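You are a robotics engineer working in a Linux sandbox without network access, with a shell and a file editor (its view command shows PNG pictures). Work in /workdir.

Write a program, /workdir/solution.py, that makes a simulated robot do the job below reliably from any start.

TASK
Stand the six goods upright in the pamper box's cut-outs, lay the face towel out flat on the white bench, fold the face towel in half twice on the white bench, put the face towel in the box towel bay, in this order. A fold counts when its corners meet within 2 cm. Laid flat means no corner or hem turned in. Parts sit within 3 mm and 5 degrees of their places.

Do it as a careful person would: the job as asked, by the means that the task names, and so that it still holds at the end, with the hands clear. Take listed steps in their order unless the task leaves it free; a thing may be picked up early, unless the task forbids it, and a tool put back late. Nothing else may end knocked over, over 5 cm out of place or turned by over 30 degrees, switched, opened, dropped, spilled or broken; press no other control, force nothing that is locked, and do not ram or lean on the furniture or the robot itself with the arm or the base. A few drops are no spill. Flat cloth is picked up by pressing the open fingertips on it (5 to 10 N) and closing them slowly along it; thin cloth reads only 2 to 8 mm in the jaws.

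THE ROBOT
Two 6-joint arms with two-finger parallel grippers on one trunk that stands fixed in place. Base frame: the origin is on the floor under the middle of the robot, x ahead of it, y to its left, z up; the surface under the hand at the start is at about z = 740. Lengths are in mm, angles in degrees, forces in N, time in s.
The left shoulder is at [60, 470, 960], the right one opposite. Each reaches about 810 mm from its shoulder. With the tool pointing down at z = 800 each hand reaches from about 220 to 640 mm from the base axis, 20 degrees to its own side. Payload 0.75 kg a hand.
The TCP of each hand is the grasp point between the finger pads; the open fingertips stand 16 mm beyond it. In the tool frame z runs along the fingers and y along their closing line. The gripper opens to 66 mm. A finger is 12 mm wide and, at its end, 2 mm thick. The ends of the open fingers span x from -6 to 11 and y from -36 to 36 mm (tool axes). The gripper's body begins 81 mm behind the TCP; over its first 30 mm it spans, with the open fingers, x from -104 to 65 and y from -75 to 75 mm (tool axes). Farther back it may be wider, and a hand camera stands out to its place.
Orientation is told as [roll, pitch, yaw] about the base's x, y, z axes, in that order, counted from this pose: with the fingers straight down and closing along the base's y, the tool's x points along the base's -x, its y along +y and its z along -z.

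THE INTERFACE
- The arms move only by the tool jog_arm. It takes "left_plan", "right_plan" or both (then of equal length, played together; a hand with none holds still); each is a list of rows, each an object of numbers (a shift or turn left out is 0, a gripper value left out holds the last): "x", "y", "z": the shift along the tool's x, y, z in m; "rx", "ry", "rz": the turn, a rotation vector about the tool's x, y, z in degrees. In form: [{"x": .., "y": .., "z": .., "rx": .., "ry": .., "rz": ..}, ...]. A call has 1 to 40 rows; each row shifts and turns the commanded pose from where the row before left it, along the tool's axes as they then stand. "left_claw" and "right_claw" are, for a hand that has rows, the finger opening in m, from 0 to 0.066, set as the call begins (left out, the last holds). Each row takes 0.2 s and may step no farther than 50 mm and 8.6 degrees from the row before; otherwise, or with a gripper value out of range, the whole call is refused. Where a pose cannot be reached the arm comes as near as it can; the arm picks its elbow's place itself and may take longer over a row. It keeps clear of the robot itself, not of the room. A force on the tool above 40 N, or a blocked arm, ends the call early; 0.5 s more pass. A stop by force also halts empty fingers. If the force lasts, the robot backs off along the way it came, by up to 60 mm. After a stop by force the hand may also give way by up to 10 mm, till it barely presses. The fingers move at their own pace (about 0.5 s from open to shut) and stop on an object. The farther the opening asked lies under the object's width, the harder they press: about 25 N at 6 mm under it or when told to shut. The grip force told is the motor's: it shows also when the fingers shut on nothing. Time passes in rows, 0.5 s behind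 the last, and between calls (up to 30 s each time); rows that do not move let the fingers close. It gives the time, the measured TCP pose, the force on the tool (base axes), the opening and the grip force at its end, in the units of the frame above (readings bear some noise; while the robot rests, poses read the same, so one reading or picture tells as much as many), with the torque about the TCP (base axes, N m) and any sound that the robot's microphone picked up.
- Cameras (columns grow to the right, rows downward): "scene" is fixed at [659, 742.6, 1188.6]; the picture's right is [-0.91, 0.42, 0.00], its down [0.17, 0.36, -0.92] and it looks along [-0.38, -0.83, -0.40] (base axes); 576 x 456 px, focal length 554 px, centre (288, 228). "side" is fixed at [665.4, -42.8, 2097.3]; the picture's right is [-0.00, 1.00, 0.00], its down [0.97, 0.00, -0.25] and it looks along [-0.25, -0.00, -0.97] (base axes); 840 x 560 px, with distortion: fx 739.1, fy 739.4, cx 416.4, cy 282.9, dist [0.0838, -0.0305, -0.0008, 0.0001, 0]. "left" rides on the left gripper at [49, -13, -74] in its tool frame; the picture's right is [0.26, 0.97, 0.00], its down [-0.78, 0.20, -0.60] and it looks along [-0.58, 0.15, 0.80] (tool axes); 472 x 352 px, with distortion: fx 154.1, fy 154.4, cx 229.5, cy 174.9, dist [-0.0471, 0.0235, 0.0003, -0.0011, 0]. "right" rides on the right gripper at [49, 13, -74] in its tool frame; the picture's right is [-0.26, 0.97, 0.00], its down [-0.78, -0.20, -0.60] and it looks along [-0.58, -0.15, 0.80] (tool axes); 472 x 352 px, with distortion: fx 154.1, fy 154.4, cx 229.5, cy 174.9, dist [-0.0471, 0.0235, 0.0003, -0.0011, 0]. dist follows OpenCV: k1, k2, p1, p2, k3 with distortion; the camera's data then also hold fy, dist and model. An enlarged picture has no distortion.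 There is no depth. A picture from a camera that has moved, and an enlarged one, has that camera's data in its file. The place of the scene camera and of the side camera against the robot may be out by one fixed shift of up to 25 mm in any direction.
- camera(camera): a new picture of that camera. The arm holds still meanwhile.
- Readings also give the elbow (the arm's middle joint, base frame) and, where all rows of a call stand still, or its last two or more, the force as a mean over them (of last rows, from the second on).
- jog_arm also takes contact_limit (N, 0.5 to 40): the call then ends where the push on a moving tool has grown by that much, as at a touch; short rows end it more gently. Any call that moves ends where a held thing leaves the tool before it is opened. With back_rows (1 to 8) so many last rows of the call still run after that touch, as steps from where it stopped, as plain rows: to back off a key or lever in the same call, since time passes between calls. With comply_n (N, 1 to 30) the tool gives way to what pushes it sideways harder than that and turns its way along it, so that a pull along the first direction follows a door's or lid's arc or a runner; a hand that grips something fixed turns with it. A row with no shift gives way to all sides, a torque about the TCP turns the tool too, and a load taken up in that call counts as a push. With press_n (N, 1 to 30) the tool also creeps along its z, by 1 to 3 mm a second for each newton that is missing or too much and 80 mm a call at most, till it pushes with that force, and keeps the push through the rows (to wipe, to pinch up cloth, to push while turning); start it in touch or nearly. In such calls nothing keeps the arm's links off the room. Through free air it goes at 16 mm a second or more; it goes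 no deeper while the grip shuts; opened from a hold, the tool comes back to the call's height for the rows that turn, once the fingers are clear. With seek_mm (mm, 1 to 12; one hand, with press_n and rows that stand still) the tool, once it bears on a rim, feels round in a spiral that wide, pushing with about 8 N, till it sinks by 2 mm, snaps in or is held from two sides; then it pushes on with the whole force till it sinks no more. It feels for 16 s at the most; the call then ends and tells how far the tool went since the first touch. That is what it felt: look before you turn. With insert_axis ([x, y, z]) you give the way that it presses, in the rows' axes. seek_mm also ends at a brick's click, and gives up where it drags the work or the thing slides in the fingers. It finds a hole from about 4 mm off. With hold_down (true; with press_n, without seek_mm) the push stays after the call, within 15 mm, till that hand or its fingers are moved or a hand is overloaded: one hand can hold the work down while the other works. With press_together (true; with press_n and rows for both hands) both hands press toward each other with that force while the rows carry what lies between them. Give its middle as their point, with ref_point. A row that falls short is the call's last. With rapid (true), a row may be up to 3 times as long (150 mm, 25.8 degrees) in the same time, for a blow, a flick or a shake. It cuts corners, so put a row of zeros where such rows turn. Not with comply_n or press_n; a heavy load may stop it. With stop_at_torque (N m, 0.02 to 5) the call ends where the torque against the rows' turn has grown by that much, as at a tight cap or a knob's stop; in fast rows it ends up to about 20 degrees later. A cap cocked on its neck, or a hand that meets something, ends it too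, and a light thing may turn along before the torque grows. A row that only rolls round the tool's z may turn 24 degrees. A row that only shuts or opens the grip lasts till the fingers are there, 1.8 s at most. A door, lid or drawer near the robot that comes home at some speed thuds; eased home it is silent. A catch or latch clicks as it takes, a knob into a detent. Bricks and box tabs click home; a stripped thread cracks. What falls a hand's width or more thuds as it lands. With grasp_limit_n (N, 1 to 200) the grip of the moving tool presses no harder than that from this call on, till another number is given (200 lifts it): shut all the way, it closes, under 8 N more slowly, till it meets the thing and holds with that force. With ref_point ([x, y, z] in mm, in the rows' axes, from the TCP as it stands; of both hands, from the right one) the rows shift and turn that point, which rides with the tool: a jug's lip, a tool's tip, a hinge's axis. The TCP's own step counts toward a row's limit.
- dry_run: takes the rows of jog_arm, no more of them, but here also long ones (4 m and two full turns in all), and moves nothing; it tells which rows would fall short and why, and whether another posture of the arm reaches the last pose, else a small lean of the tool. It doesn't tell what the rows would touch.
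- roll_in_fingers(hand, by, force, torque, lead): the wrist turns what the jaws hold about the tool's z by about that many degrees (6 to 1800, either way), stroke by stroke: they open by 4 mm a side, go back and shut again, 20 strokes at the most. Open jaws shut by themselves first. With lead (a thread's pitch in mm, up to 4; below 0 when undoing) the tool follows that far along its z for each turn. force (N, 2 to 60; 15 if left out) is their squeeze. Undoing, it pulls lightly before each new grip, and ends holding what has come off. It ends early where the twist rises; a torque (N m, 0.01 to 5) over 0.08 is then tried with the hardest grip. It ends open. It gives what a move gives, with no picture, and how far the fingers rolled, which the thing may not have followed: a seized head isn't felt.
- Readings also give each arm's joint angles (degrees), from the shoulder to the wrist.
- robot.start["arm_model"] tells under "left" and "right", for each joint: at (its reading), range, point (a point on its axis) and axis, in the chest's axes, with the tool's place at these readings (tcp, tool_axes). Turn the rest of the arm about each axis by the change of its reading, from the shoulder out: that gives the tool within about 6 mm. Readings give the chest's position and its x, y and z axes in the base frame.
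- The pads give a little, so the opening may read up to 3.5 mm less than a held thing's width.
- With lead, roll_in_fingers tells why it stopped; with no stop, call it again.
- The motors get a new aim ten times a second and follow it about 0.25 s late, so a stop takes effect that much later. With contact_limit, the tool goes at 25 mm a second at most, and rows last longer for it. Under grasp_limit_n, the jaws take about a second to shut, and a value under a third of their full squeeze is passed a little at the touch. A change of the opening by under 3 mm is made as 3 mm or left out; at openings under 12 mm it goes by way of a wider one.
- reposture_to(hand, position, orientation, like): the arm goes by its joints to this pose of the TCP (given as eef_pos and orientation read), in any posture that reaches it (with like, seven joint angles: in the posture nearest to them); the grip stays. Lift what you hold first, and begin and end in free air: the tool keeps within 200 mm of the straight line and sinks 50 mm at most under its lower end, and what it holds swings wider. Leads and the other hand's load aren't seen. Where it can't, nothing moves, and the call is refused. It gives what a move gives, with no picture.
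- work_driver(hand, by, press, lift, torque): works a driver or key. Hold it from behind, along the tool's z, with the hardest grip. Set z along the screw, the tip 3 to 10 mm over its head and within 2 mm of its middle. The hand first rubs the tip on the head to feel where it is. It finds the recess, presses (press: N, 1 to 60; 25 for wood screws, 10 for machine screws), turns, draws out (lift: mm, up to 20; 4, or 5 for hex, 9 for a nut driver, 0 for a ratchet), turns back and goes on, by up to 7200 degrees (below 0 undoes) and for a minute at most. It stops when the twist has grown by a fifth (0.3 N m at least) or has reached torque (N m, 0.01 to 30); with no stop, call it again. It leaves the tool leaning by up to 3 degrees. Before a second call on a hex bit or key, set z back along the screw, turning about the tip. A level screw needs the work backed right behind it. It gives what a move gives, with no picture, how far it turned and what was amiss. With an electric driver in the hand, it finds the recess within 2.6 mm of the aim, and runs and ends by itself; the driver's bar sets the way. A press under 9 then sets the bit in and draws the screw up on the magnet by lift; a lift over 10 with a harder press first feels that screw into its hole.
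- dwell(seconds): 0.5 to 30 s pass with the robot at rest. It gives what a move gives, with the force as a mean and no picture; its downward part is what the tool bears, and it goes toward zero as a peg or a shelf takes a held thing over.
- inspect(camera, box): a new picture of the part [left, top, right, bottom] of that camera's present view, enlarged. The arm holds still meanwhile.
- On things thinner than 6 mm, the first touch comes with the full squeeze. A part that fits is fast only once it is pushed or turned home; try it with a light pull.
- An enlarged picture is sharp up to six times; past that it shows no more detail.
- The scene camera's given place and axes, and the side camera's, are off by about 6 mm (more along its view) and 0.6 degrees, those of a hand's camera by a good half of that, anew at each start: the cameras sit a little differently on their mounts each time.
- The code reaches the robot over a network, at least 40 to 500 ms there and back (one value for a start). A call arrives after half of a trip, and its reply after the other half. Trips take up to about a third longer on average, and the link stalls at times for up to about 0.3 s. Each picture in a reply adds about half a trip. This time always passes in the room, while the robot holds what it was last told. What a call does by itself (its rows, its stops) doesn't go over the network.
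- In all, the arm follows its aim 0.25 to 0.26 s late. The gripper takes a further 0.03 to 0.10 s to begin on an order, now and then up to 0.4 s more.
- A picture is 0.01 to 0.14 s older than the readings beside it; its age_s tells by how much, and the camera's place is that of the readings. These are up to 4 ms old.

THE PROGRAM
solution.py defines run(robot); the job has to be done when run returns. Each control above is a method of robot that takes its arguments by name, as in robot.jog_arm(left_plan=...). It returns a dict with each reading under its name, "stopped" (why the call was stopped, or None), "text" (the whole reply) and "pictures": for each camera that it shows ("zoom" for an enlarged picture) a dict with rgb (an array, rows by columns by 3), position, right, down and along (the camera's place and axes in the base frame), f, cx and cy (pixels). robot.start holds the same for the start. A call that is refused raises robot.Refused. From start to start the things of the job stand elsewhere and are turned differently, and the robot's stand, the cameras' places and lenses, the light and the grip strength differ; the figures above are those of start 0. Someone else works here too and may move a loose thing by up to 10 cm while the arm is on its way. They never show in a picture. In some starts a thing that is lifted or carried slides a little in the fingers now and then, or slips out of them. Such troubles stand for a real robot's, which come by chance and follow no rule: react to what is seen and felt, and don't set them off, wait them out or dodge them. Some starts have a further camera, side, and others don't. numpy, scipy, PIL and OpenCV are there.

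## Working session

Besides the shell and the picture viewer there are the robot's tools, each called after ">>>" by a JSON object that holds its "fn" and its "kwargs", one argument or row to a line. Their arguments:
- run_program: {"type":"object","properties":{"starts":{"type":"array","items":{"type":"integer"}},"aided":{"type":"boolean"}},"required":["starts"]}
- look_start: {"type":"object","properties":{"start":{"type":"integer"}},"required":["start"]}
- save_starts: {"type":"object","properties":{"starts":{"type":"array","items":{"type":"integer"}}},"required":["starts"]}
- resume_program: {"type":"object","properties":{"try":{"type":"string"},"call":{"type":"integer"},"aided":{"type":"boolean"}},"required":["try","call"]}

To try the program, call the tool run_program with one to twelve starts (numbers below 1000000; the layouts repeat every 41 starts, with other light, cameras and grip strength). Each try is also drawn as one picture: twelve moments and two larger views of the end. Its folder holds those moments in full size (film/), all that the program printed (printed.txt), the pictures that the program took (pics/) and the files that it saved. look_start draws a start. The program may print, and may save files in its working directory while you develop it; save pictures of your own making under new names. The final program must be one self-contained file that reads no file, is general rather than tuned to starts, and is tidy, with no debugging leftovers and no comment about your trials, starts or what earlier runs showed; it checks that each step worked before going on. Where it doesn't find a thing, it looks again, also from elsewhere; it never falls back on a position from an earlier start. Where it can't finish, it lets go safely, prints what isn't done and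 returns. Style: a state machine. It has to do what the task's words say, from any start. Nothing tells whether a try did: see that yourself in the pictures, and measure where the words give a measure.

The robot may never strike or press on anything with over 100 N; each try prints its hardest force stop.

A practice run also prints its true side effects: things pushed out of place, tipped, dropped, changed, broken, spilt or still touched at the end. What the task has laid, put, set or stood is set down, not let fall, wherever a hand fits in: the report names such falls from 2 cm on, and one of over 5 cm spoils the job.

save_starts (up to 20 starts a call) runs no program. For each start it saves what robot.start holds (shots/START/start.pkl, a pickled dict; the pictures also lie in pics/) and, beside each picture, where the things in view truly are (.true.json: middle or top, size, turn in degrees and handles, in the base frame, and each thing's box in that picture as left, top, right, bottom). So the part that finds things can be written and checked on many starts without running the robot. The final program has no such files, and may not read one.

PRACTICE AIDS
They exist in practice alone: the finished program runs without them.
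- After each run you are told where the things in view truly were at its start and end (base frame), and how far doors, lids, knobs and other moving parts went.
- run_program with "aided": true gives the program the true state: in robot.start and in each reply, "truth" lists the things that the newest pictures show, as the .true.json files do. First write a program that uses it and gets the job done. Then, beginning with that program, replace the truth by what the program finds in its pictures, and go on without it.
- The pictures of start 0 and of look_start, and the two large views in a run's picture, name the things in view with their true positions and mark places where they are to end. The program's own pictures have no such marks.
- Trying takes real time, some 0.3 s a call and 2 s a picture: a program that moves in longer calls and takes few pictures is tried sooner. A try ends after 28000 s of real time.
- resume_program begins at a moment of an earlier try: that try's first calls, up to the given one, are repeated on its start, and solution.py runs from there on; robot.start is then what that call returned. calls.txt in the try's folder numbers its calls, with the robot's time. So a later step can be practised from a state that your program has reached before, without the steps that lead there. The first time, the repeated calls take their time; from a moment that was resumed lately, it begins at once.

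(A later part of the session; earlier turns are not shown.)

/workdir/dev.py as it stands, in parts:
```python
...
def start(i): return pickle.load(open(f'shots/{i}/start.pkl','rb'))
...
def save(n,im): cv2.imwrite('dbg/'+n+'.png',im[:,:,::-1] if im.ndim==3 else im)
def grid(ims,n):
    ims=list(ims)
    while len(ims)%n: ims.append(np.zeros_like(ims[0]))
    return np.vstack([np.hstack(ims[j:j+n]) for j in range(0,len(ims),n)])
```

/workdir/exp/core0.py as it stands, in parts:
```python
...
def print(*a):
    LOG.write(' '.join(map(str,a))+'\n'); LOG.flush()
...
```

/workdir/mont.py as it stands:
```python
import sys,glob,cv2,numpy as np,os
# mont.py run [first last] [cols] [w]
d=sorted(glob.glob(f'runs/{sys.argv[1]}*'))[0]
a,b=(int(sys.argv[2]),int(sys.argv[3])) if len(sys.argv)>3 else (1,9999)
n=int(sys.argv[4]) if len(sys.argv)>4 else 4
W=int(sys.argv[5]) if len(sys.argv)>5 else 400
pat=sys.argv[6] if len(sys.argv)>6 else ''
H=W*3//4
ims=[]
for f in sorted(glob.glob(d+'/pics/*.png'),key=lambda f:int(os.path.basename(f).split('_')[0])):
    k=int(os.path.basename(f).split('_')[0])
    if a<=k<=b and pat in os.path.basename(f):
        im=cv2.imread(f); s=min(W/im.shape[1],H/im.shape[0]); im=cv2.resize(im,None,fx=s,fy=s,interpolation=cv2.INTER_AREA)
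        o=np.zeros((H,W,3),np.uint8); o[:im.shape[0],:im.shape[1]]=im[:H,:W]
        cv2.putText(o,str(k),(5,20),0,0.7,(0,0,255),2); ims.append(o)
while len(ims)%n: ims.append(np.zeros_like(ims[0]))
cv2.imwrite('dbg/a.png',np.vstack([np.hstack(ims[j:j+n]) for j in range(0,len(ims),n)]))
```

>>> {"fn": "run_program", "kwargs": {
  "starts": [4,5,8,10,19,40,12,15,22,32],
  "aided": true
}}

```text
start 4: the program ran to its end; ended at 194 s after 191 calls; force stops 0; side effects: none; picture: runs/010_start4/film.png
truly, at the start (base frame, mm): pamper box middle [449.0, -92.0, 760.0], turned -83.0 degrees; lip balm middle [232.0, -186.0, 773.0], turned 138.0 degrees; guest soap middle [407.0, -486.0, 764.0], turned -143.0 degrees; salts tube middle [445.0, -289.0, 784.0], turned 47.0 degrees; butter tin middle [658.0, -370.0, 761.0], turned 170.0 degrees; bath oil bottle middle [322.0, -346.0, 781.0], turned 32.0 degrees; beeswax candle middle [435.0, -405.0, 764.0], turned -100.0 degrees; face towel middle [442.0, 225.0, 764.0], its own corners [[518.0, 259.0, 751.0], [459.0, 185.0, 743.0], [515.0, 202.0, 743.0], [343.0, 317.0, 743.0]], 23% lying open; white bench top [540.0, -40.0, 740.0], turned -90.0 degrees; box towel bay top [385.0, -100.0, 744.0], turned -83.0 degrees
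truly, at the end (base frame, mm): pamper box middle [449.0, -92.0, 760.0], turned -83.0 degrees; lip balm middle [232.0, -186.0, 773.0], turned 138.0 degrees; guest soap middle [407.0, -486.0, 764.0], turned -143.0 degrees; salts tube middle [445.0, -289.0, 784.0], turned 47.0 degrees; butter tin middle [658.0, -370.0, 761.0], turned 170.0 degrees; bath oil bottle middle [322.0, -346.0, 781.0], turned 32.0 degrees; beeswax candle middle [435.0, -405.0, 764.0], turned -100.0 degrees; face towel middle [442.0, 225.0, 764.0], its own corners [[518.0, 259.0, 751.0], [459.0, 185.0, 743.0], [515.0, 202.0, 743.0], [343.0, 317.0, 743.0]], 23% lying open; white bench top [540.0, -40.0, 740.0], turned -90.0 degrees; box towel bay top [385.0, -100.0, 744.0], turned -83.0 degrees

start 5: the program ran to its end; ended at 178 s after 191 calls; force stops 0; side effects: none; picture: runs/010_start5/film.png
truly, at the start (base frame, mm): pamper box middle [464.0, -1.0, 760.0], turned -87.0 degrees; lip balm middle [507.0, -383.0, 773.0], turned 5.0 degrees; guest soap middle [393.0, -423.0, 764.0], turned -166.0 degrees; salts tube middle [324.0, -238.0, 784.0], turned -110.0 degrees; butter tin middle [355.0, -163.0, 761.0], turned -119.0 degrees; bath oil bottle middle [658.0, -205.0, 781.0], turned -142.0 degrees; beeswax candle middle [376.0, -356.0, 764.0], turned -78.0 degrees; face towel middle [394.0, 273.0, 763.0], its own corners [[468.0, 318.0, 752.0], [416.0, 238.0, 743.0], [464.0, 256.0, 743.0], [292.0, 358.0, 743.0]], 22% lying open; white bench top [590.0, 60.0, 740.0], turned -90.0 degrees; box towel bay top [400.0, -4.0, 744.0], turned -87.0 degrees
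truly, at the end (base frame, mm): pamper box middle [464.0, -1.0, 760.0], turned -87.0 degrees; lip balm middle [507.0, -383.0, 773.0], turned 5.0 degrees; guest soap middle [393.0, -423.0, 764.0], turned -166.0 degrees; salts tube middle [324.0, -238.0, 784.0], turned -110.0 degrees; butter tin middle [355.0, -163.0, 761.0], turned -119.0 degrees; bath oil bottle middle [658.0, -205.0, 781.0], turned -142.0 degrees; beeswax candle middle [376.0, -356.0, 764.0], turned -78.0 degrees; face towel middle [394.0, 273.0, 763.0], its own corners [[468.0, 318.0, 752.0], [416.0, 238.0, 743.0], [464.0, 256.0, 743.0], [292.0, 358.0, 743.0]], 22% lying open; white bench top [590.0, 60.0, 740.0], turned -90.0 degrees; box towel bay top [400.0, -4.0, 744.0], turned -87.0 degrees

start 8: the program ran to its end; ended at 164 s after 191 calls; force stops 0; side effects: none; picture: runs/010_start8/film.png
truly, at the start (base frame, mm): pamper box middle [474.0, -78.0, 760.0], turned -82.0 degrees; lip balm middle [486.0, -422.0, 773.0], turned 49.0 degrees; guest soap middle [663.0, -289.0, 764.0], turned 147.0 degrees; salts tube middle [286.0, -436.0, 784.0], turned -45.0 degrees; butter tin middle [377.0, -262.0, 761.0], turned -143.0 degrees; bath oil bottle middle [475.0, -325.0, 781.0], turned -140.0 degrees; beeswax candle middle [560.0, -409.0, 764.0], turned 61.0 degrees; face towel middle [373.0, 201.0, 763.0], its own corners [[449.0, 217.0, 749.0], [386.0, 157.0, 742.0], [443.0, 166.0, 743.0], [289.0, 297.0, 743.0]], 22% lying open; white bench top [540.0, 10.0, 740.0], turned -90.0 degrees; box towel bay top [410.0, -87.0, 744.0], turned -82.0 degrees
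truly, at the end (base frame, mm): pamper box middle [474.0, -78.0, 760.0], turned -82.0 degrees; lip balm middle [486.0, -422.0, 773.0], turned 49.0 degrees; guest soap middle [663.0, -289.0, 764.0], turned 147.0 degrees; salts tube middle [286.0, -436.0, 784.0], turned -45.0 degrees; butter tin middle [377.0, -262.0, 761.0], turned -143.0 degrees; bath oil bottle middle [475.0, -325.0, 781.0], turned -140.0 degrees; beeswax candle middle [560.0, -409.0, 764.0], turned 61.0 degrees; face towel middle [373.0, 201.0, 763.0], its own corners [[449.0, 217.0, 749.0], [386.0, 157.0, 742.0], [443.0, 166.0, 743.0], [289.0, 297.0, 743.0]], 22% lying open; white bench top [540.0, 10.0, 740.0], turned -90.0 degrees; box towel bay top [410.0, -87.0, 744.0], turned -82.0 degrees

start 10: the program ran to its end; ended at 163 s after 191 calls; force stops 0; side effects: none; picture: runs/010_start10/film.png
truly, at the start (base frame, mm): pamper box middle [480.0, 20.0, 760.0], turned 82.0 degrees; lip balm middle [229.0, -290.0, 773.0], turned -151.0 degrees; guest soap middle [294.0, -252.0, 764.0], turned 32.0 degrees; salts tube middle [583.0, -337.0, 784.0], turned -112.0 degrees; butter tin middle [478.0, -181.0, 761.0], turned -3.0 degrees; bath oil bottle middle [584.0, -167.0, 781.0], turned 57.0 degrees; beeswax candle middle [403.0, -284.0, 764.0], turned -17.0 degrees; face towel middle [334.0, 350.0, 763.0], its own corners [[415.0, 362.0, 768.0], [341.0, 301.0, 743.0], [400.0, 303.0, 743.0], [265.0, 464.0, 743.0]], 24% lying open; white bench top [490.0, 110.0, 740.0], turned -90.0 degrees; box towel bay top [545.0, 11.0, 744.0], turned 82.0 degrees
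truly, at the end (base frame, mm): pamper box middle [480.0, 20.0, 760.0], turned 82.0 degrees; lip balm middle [229.0, -290.0, 773.0], turned -151.0 degrees; guest soap middle [294.0, -252.0, 764.0], turned 32.0 degrees; salts tube middle [583.0, -337.0, 784.0], turned -112.0 degrees; butter tin middle [478.0, -181.0, 761.0], turned -3.0 degrees; bath oil bottle middle [584.0, -167.0, 781.0], turned 57.0 degrees; beeswax candle middle [403.0, -284.0, 764.0], turned -17.0 degrees; face towel middle [334.0, 350.0, 763.0], its own corners [[415.0, 362.0, 768.0], [341.0, 301.0, 743.0], [400.0, 303.0, 743.0], [265.0, 464.0, 743.0]], 24% lying open; white bench top [490.0, 110.0, 740.0], turned -90.0 degrees; box towel bay top [545.0, 11.0, 744.0], turned 82.0 degrees

start 19: the program ran to its end; ended at 183 s after 191 calls; force stops 0; side effects: none; picture: runs/010_start19/film.png
truly, at the start (base frame, mm): pamper box middle [404.0, -124.0, 760.0], turned -99.0 degrees; lip balm middle [682.0, -197.0, 773.0], turned 157.0 degrees; guest soap middle [362.0, -375.0, 764.0], turned -144.0 degrees; salts tube middle [251.0, -408.0, 784.0], turned 5.0 degrees; butter tin middle [357.0, -453.0, 761.0], turned 172.0 degrees; bath oil bottle middle [269.0, -351.0, 781.0], turned -84.0 degrees; beeswax candle middle [467.0, -352.0, 764.0], turned 6.0 degrees; face towel middle [399.0, 238.0, 761.0], its own corners [[460.0, 265.0, 760.0], [421.0, 197.0, 743.0], [468.0, 228.0, 743.0], [292.0, 339.0, 745.0]], 24% lying open; white bench top [540.0, 10.0, 740.0], turned -90.0 degrees; box towel bay top [340.0, -114.0, 744.0], turned -99.0 degrees
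truly, at the end (base frame, mm): pamper box middle [404.0, -124.0, 760.0], turned -99.0 degrees; lip balm middle [682.0, -197.0, 773.0], turned 157.0 degrees; guest soap middle [362.0, -375.0, 764.0], turned -144.0 degrees; salts tube middle [251.0, -408.0, 784.0], turned 5.0 degrees; butter tin middle [357.0, -453.0, 761.0], turned 172.0 degrees; bath oil bottle middle [269.0, -351.0, 781.0], turned -84.0 degrees; beeswax candle middle [467.0, -352.0, 764.0], turned 6.0 degrees; face towel middle [399.0, 238.0, 761.0], its own corners [[460.0, 265.0, 760.0], [421.0, 197.0, 743.0], [468.0, 228.0, 743.0], [292.0, 339.0, 745.0]], 24% lying open; white bench top [540.0, 10.0, 740.0], turned -90.0 degrees; box towel bay top [340.0, -114.0, 744.0], turned -99.0 degrees

start 40: the program ran to its end; ended at 161 s after 191 calls; force stops 0; side effects: none; picture: runs/010_start40/film.png
truly, at the start (base frame, mm): pamper box middle [614.0, -152.0, 760.0], turned -106.0 degrees; lip balm middle [589.0, -428.0, 773.0], turned 171.0 degrees; guest soap middle [368.0, -472.0, 764.0], turned 68.0 degrees; salts tube middle [693.0, -332.0, 784.0], turned 92.0 degrees; butter tin middle [352.0, -215.0, 761.0], turned 108.0 degrees; bath oil bottle middle [437.0, -372.0, 781.0], turned -107.0 degrees; beeswax candle middle [587.0, -349.0, 764.0], turned 172.0 degrees; face towel middle [464.0, 266.0, 763.0], its own corners [[539.0, 334.0, 771.0], [483.0, 227.0, 743.0], [541.0, 251.0, 743.0], [375.0, 354.0, 743.0]], 24% lying open; white bench top [640.0, 10.0, 740.0], turned -90.0 degrees; box towel bay top [551.0, -134.0, 744.0], turned -106.0 degrees
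truly, at the end (base frame, mm): pamper box middle [614.0, -152.0, 760.0], turned -106.0 degrees; lip balm middle [589.0, -428.0, 773.0], turned 171.0 degrees; guest soap middle [368.0, -472.0, 764.0], turned 68.0 degrees; salts tube middle [693.0, -332.0, 784.0], turned 92.0 degrees; butter tin middle [352.0, -215.0, 761.0], turned 108.0 degrees; bath oil bottle middle [437.0, -372.0, 781.0], turned -107.0 degrees; beeswax candle middle [587.0, -349.0, 764.0], turned 172.0 degrees; face towel middle [464.0, 266.0, 763.0], its own corners [[539.0, 334.0, 771.0], [483.0, 227.0, 743.0], [541.0, 251.0, 743.0], [375.0, 354.0, 743.0]], 24% lying open; white bench top [640.0, 10.0, 740.0], turned -90.0 degrees; box towel bay top [551.0, -134.0, 744.0], turned -106.0 degrees

start 12: the program ran to its end; ended at 153 s after 191 calls; force stops 0; side effects: none; picture: runs/010_start12/film.png
truly, at the start (base frame, mm): pamper box middle [587.0, -73.0, 760.0], turned 71.0 degrees; lip balm middle [577.0, -432.0, 773.0], turned -151.0 degrees; guest soap middle [245.0, -323.0, 764.0], turned 73.0 degrees; salts tube middle [307.0, -195.0, 784.0], turned -129.0 degrees; butter tin middle [539.0, -340.0, 761.0], turned 76.0 degrees; bath oil bottle middle [611.0, -296.0, 781.0], turned 73.0 degrees; beeswax candle middle [460.0, -342.0, 764.0], turned -115.0 degrees; face towel middle [426.0, 229.0, 762.0], its own corners [[502.0, 314.0, 749.0], [434.0, 190.0, 743.0], [476.0, 159.0, 743.0], [368.0, 350.0, 743.0]], 24% lying open; white bench top [540.0, 10.0, 740.0], turned -90.0 degrees; box towel bay top [648.0, -94.0, 744.0], turned 71.0 degrees
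truly, at the end (base frame, mm): pamper box middle [587.0, -73.0, 760.0], turned 71.0 degrees; lip balm middle [577.0, -432.0, 773.0], turned -151.0 degrees; guest soap middle [245.0, -323.0, 764.0], turned 73.0 degrees; salts tube middle [307.0, -195.0, 784.0], turned -129.0 degrees; butter tin middle [539.0, -340.0, 761.0], turned 76.0 degrees; bath oil bottle middle [611.0, -296.0, 781.0], turned 73.0 degrees; beeswax candle middle [460.0, -342.0, 764.0], turned -115.0 degrees; face towel middle [426.0, 229.0, 762.0], its own corners [[502.0, 314.0, 749.0], [434.0, 190.0, 743.0], [476.0, 159.0, 743.0], [368.0, 350.0, 743.0]], 24% lying open; white bench top [540.0, 10.0, 740.0], turned -90.0 degrees; box towel bay top [648.0, -94.0, 744.0], turned 71.0 degrees

start 15: the program ran to its end; ended at 206 s after 191 calls; force stops 0; side effects: none; picture: runs/010_start15/film.png
truly, at the start (base frame, mm): pamper box middle [485.0, -65.0, 760.0], turned 94.0 degrees; lip balm middle [402.0, -435.0, 773.0], turned 76.0 degrees; guest soap middle [393.0, -227.0, 764.0], turned -174.0 degrees; salts tube middle [669.0, -268.0, 784.0], turned 95.0 degrees; butter tin middle [375.0, -364.0, 761.0], turned 154.0 degrees; bath oil bottle middle [612.0, -216.0, 781.0], turned -138.0 degrees; beeswax candle middle [318.0, -467.0, 764.0], turned -52.0 degrees; face towel middle [411.0, 222.0, 761.0], its own corners [[479.0, 239.0, 766.0], [436.0, 166.0, 743.0], [495.0, 201.0, 743.0], [310.0, 324.0, 743.0]], 26% lying open; white bench top [540.0, 10.0, 740.0], turned -90.0 degrees; box towel bay top [550.0, -60.0, 744.0], turned 94.0 degrees
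truly, at the end (base frame, mm): pamper box middle [485.0, -65.0, 760.0], turned 94.0 degrees; lip balm middle [402.0, -435.0, 773.0], turned 76.0 degrees; guest soap middle [393.0, -227.0, 764.0], turned -174.0 degrees; salts tube middle [669.0, -268.0, 784.0], turned 95.0 degrees; butter tin middle [375.0, -364.0, 761.0], turned 154.0 degrees; bath oil bottle middle [612.0, -216.0, 781.0], turned -138.0 degrees; beeswax candle middle [318.0, -467.0, 764.0], turned -52.0 degrees; face towel middle [411.0, 222.0, 761.0], its own corners [[479.0, 239.0, 766.0], [436.0, 166.0, 743.0], [495.0, 201.0, 743.0], [310.0, 324.0, 743.0]], 26% lying open; white bench top [540.0, 10.0, 740.0], turned -90.0 degrees; box towel bay top [550.0, -60.0, 744.0], turned 94.0 degrees

start 22: the program ran to its end; ended at 169 s after 191 calls; force stops 0; side effects: none; picture: runs/010_start22/film.png
truly, at the start (base frame, mm): pamper box middle [513.0, -24.0, 760.0], turned 81.0 degrees; lip balm middle [486.0, -305.0, 773.0], turned 112.0 degrees; guest soap middle [422.0, -282.0, 764.0], turned 127.0 degrees; salts tube middle [282.0, -372.0, 784.0], turned 158.0 degrees; butter tin middle [316.0, -275.0, 761.0], turned -80.0 degrees; bath oil bottle middle [527.0, -399.0, 781.0], turned 43.0 degrees; beeswax candle middle [629.0, -246.0, 764.0], turned -116.0 degrees; face towel middle [461.0, 272.0, 761.0], its own corners [[529.0, 289.0, 766.0], [486.0, 216.0, 743.0], [545.0, 251.0, 743.0], [360.0, 374.0, 743.0]], 26% lying open; white bench top [590.0, 60.0, 740.0], turned -90.0 degrees; box towel bay top [577.0, -35.0, 744.0], turned 81.0 degrees
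truly, at the end (base frame, mm): pamper box middle [513.0, -24.0, 760.0], turned 81.0 degrees; lip balm middle [486.0, -305.0, 773.0], turned 112.0 degrees; guest soap middle [422.0, -282.0, 764.0], turned 127.0 degrees; salts tube middle [282.0, -372.0, 784.0], turned 158.0 degrees; butter tin middle [316.0, -275.0, 761.0], turned -80.0 degrees; bath oil bottle middle [527.0, -399.0, 781.0], turned 43.0 degrees; beeswax candle middle [629.0, -246.0, 764.0], turned -116.0 degrees; face towel middle [461.0, 272.0, 761.0], its own corners [[529.0, 289.0, 766.0], [486.0, 216.0, 743.0], [545.0, 251.0, 743.0], [360.0, 374.0, 743.0]], 26% lying open; white bench top [590.0, 60.0, 740.0], turned -90.0 degrees; box towel bay top [577.0, -35.0, 744.0], turned 81.0 degrees

start 32: the program ran to its end; ended at 173 s after 191 calls; force stops 0; side effects: none; picture: runs/010_start32/film.png
truly, at the start (base frame, mm): pamper box middle [395.0, 22.0, 760.0], turned -91.0 degrees; lip balm middle [449.0, -179.0, 773.0], turned -155.0 degrees; guest soap middle [390.0, -162.0, 764.0], turned -81.0 degrees; salts tube middle [609.0, -391.0, 784.0], turned 42.0 degrees; butter tin middle [224.0, -266.0, 761.0], turned 28.0 degrees; bath oil bottle middle [538.0, -342.0, 781.0], turned -120.0 degrees; beeswax candle middle [400.0, -348.0, 764.0], turned 132.0 degrees; face towel middle [435.0, 234.0, 762.0], its own corners [[497.0, 267.0, 759.0], [459.0, 196.0, 742.0], [509.0, 210.0, 743.0], [327.0, 331.0, 745.0]], 23% lying open; white bench top [540.0, 60.0, 740.0], turned -90.0 degrees; box towel bay top [330.0, 23.0, 744.0], turned -91.0 degrees
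truly, at the end (base frame, mm): pamper box middle [395.0, 22.0, 760.0], turned -91.0 degrees; lip balm middle [449.0, -179.0, 773.0], turned -155.0 degrees; guest soap middle [390.0, -162.0, 764.0], turned -81.0 degrees; salts tube middle [609.0, -391.0, 784.0], turned 42.0 degrees; butter tin middle [224.0, -266.0, 761.0], turned 28.0 degrees; bath oil bottle middle [538.0, -342.0, 781.0], turned -120.0 degrees; beeswax candle middle [400.0, -348.0, 764.0], turned 132.0 degrees; face towel middle [435.0, 234.0, 762.0], its own corners [[497.0, 267.0, 759.0], [459.0, 196.0, 742.0], [509.0, 210.0, 743.0], [327.0, 331.0, 745.0]], 23% lying open; white bench top [540.0, 60.0, 740.0], turned -90.0 degrees; box towel bay top [330.0, 23.0, 744.0], turned -91.0 degrees
```

```bash
cd /workdir && ls runs/010_start4 && python3 mont.py 010_start4 1 999 4 400 && ls runs/010_start4/pics | head -80 | tr '\n' ' '
```

```text
calls.txt
data.pkl
film
film.png
pics
printed.txt
solution.py
000_left.json 000_left.png 000_right.json 000_right.png 000_scene.json 000_scene.png 000_side.json 000_side.png 001_zoom.json 001_zoom.png 004_zoom.json 004_zoom.png 005_zoom.json 005_zoom.png 008_zoom.json 008_zoom.png 009_zoom.json 009_zoom.png 011_zoom.json 011_zoom.png 012_zoom.json 012_zoom.png 015_zoom.json 015_zoom.png 016_zoom.json 016_zoom.png 018_left.json 018_left.png 019_right.json 019_right.png 020_zoom.json 020_zoom.png 021_zoom.json 021_zoom.png 024_left.json 024_left.png 025_right.json 025_right.png 026_zoom.json 026_zoom.png 027_zoom.json 027_zoom.png 029_left.json 029_left.png 030_right.json 030_right.png 031_zoom.json 031_zoom.png 032_zoom.json 032_zoom.png 035_left.json 035_left.png 036_right.json 036_right.png 037_zoom.json 037_zoom.png 038_zoom.json 038_zoom.png 042_right.json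 042_right.png 044_right.json 044_right.png 047_right.json 047_right.png 049_right.json 049_right.png 052_right.json 052_right.png 055_right.json 055_right.png 056_zoom.json 056_zoom.png 060_right.json 060_right.png 061_zoom.json 061_zoom.png 065_right.json 065_right.png 066_zoom.json 066_zoom.png 
```

View /workdir/dbg/a.png

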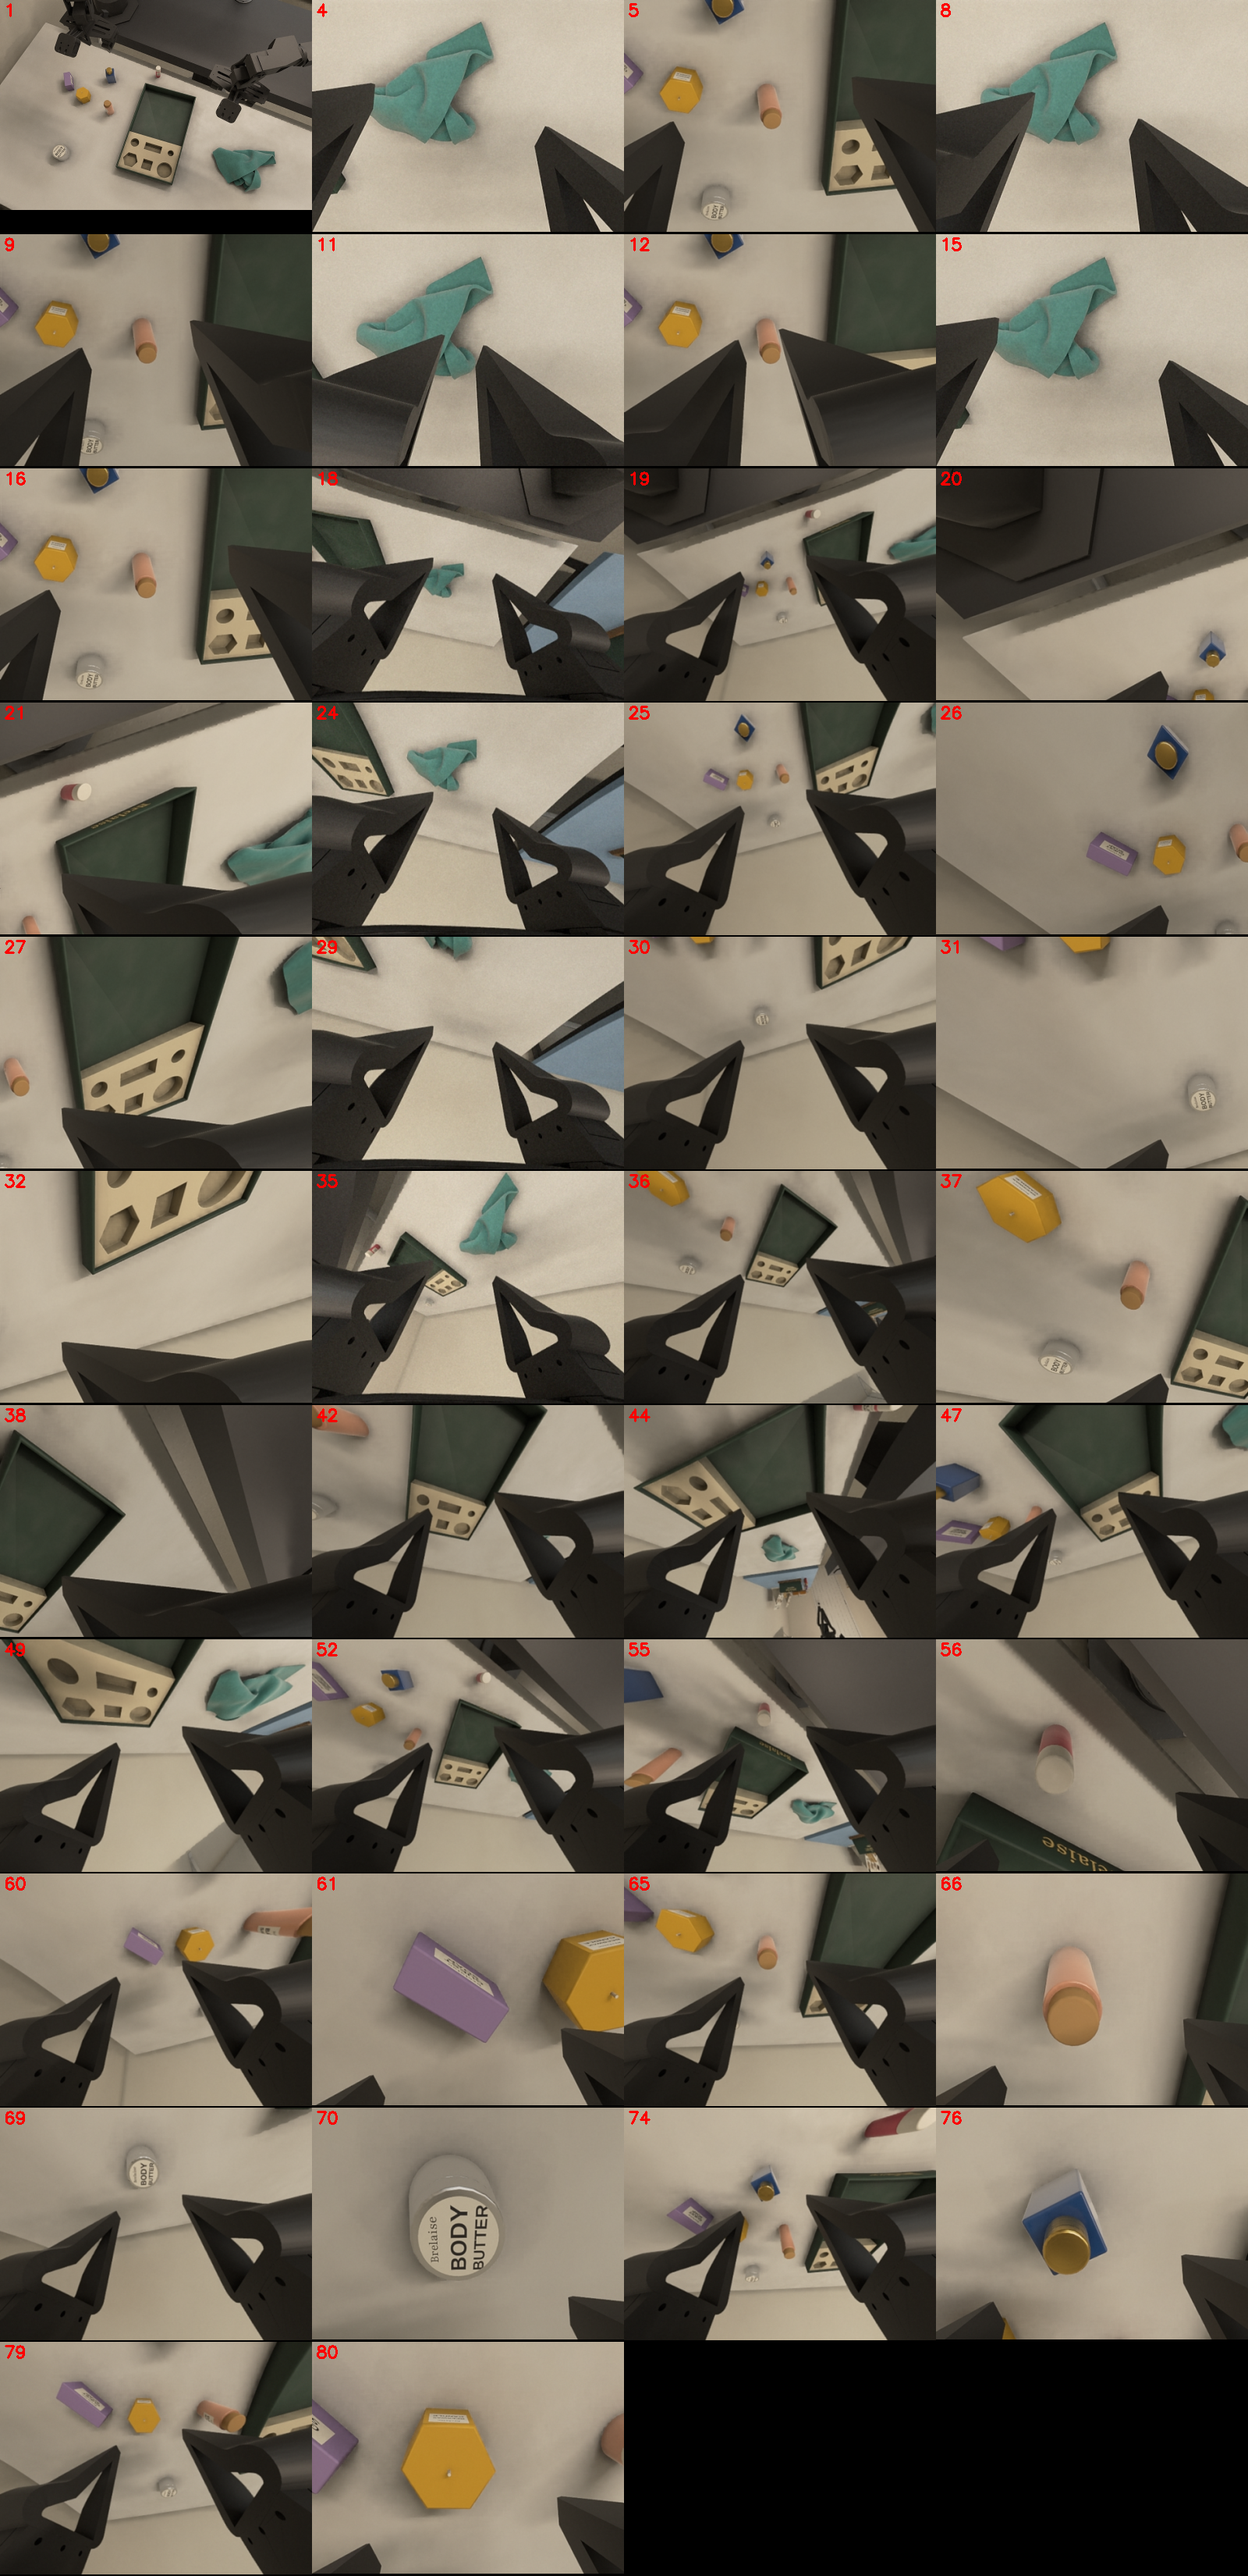

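```bash
cd /workdir && cat > d1.py <<'E'
from dev import *
ims=[]
for s in (5,8,10,19,40):
    log,T,sw=pickle.load(open(f'runs/010_start{s}/data.pkl','rb'))
    for n in ('balm','soap','tube','tin','bottle','candle'):
        e=[l for l in log if l['tag']==n+'z']
        ims.append(e[0]['pic']['rgb'][26:326,86:386] if e else np.zeros((300,300,3),np.uint8))
save('a',grid(ims,6))
print({k:v for k,v in T['tin'].items()}); print(T['bottle']); print(log[0]['pic'].keys())
for r in sw[:24]: print(r[0],np.round(r[1]-r[2],2))
E
python3 d1.py
```

```text
{'name': 'butter tin', 'centre': [352.0, -215.0, 761.0], 'size': [50.0, 50.0, 42.0], 'yaw': 108.0, 'tilt': 0, 'foot_top_z': [740.0, 782.0]}
{'name': 'bath oil bottle', 'centre': [437.0, -372.0, 781.0], 'size': [32.0, 32.0, 82.0], 'yaw': -107.0, 'tilt': 0, 'foot_top_z': [740.0, 822.0]}
dict_keys(['position', 'right', 'down', 'along', 'f', 'cx', 'cy', 'age_s', 'rgb'])
0 [-0.06 -0.06 -0.53  0.73 -0.11 -0.12]
0 [ 0.05 -0.18 -0.61  0.73 -0.01 -0.1 ]
0 [ 0.13 -0.18 -0.65  0.73  0.03 -0.09]
0 [ 0.22 -0.27 -0.58  0.73 -0.06 -0.09]
0 [ 0.27 -0.27 -0.58  0.72 -0.04 -0.22]
0 [ 0.33 -0.34 -0.59  0.73 -0.07  0.06]
0 [ 0.25 -0.34 -0.6   0.73 -0.06  0.06]
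0 [ 0.11 -0.43 -0.77  0.94  0.21 -0.05]
0 [ 0.03 -0.45 -0.79  0.94  0.24 -0.05]
0 [-0.05 -0.42 -0.84  0.94  0.26 -0.05]
0 [-0.13 -0.42 -0.85  0.94  0.28 -0.05]
0 [-0.16 -0.43 -0.86  0.94  0.29 -0.11]
0 [-0.2  -0.35 -0.99  0.94  0.34 -0.07]
0 [ 0.03 -0.39 -0.93  0.73  0.32 -0.  ]
0 [-0.05 -0.4  -0.91  0.83  0.31 -0.03]
0 [-0.12 -0.39 -0.94  0.83  0.34 -0.02]
0 [-0.04 -0.4  -0.95  0.83  0.35 -0.02]
0 [ 0.05 -0.39 -0.99  0.83  0.38 -0.02]
0 [ 0.08 -0.46 -0.89  0.94  0.25 -0.09]
0 [ 0.16 -0.46 -0.89  0.94  0.25 -0.09]
0 [ 0.08 -0.47 -0.86  0.93  0.23 -0.25]
0 [ 0.15 -0.46 -0.89  0.93  0.24 -0.26]
0 [ 0.09 -0.43 -0.95  0.93  0.28 -0.4 ]
0 [ 0.17 -0.43 -0.95  0.93  0.28 -0.4 ]
```

View /workdir/dbg/a.png

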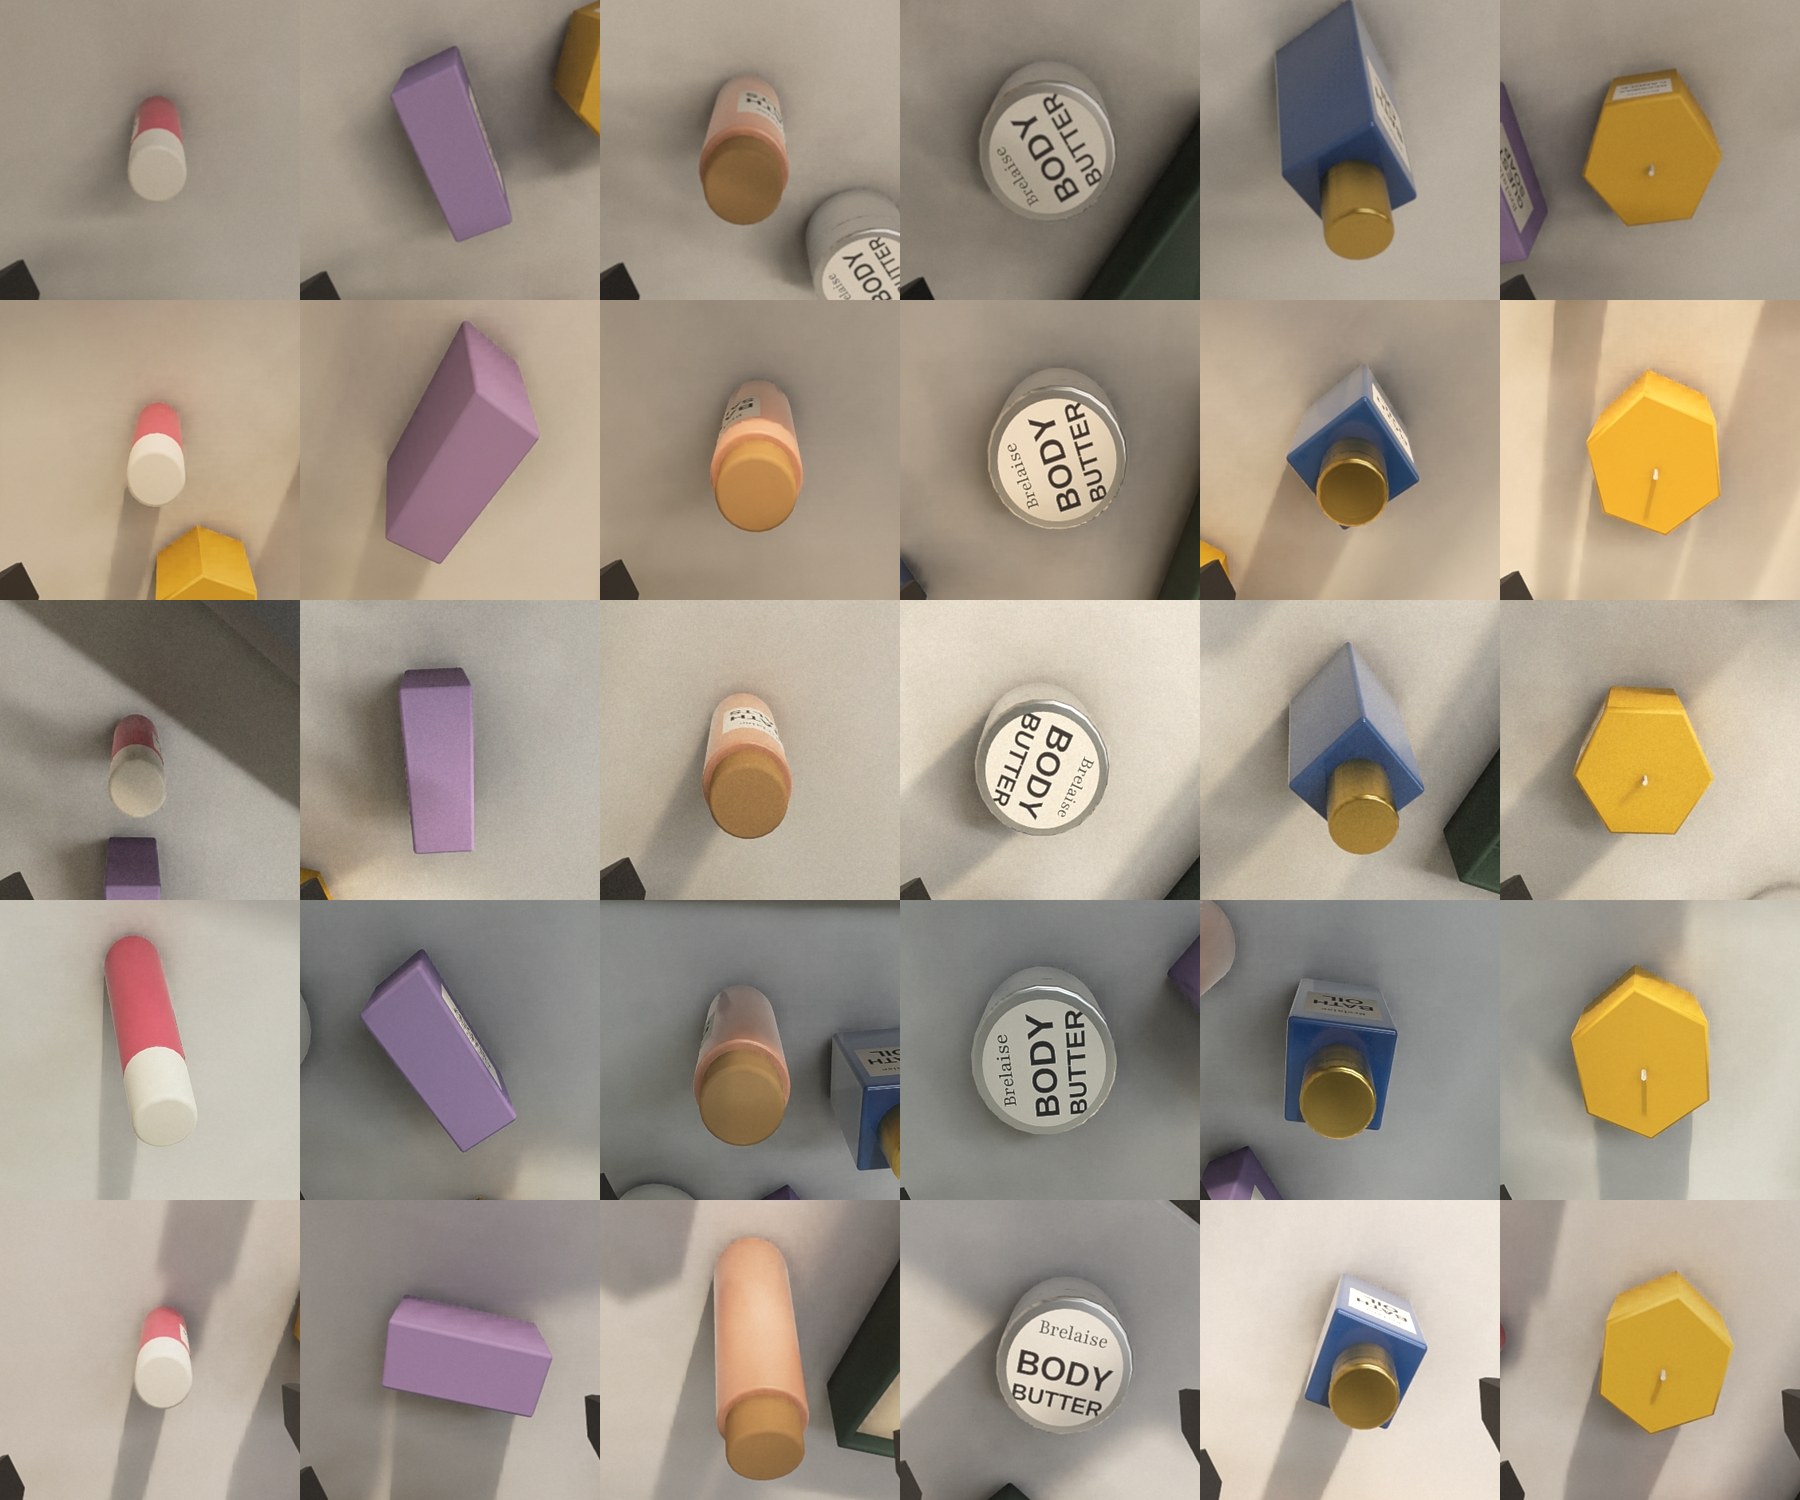

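```bash
cd /workdir && cat > d1.py <<'E'
from dev import *
log,T,sw=pickle.load(open(f'runs/010_start10/data.pkl','rb'))
F=[l for l in log if l['tag']=='fingers' and l['hand']=='right']
g=lambda im:(255*(im/255.)**.5).astype(np.uint8)
ims=[cv2.resize(g(l['pic']['rgb']),None,fx=1.6,fy=1.6,interpolation=cv2.INTER_CUBIC) for l in F[:3]]
ims.append(cv2.resize(g([l for l in log if l['tag']=='survey' and l['hand']=='right'][2]['pic']['rgb']),None,fx=1.6,fy=1.6,interpolation=cv2.INTER_CUBIC))
save('a',grid(ims,2))
for l in F: p=l['pic'];print(l['opening'],p['f'],p['cx'],p['cy'],p['along'],p['position'])
p=[l for l in log if l['tag']=='survey' and l['hand']=='right'][2]['pic'];print({k:v for k,v in p.items() if k!='rgb'})
for s in range(8):
    st=start(s);p=st['pictures']['right'];print(p['f'],p['fy'],p['cx'],p['cy'],p['rgb'].shape)
E
python3 d1.py
```

```text
Traceback (most recent call last):
  File "/workdir/d1.py", line 7, in <module>
    save('a',grid(ims,2))
             ~~~~^^^^^^^
  File "/workdir/dev.py", line 31, in grid
    return np.vstack([np.hstack(ims[j:j+n]) for j in range(0,len(ims),n)])
                      ~~~~~~~~~^^^^^^^^^^^^
ValueError: all the input array dimensions except for the concatenation axis must match exactly, but along dimension 0, the array at index 0 has size 562 and the array at index 1 has size 563
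```

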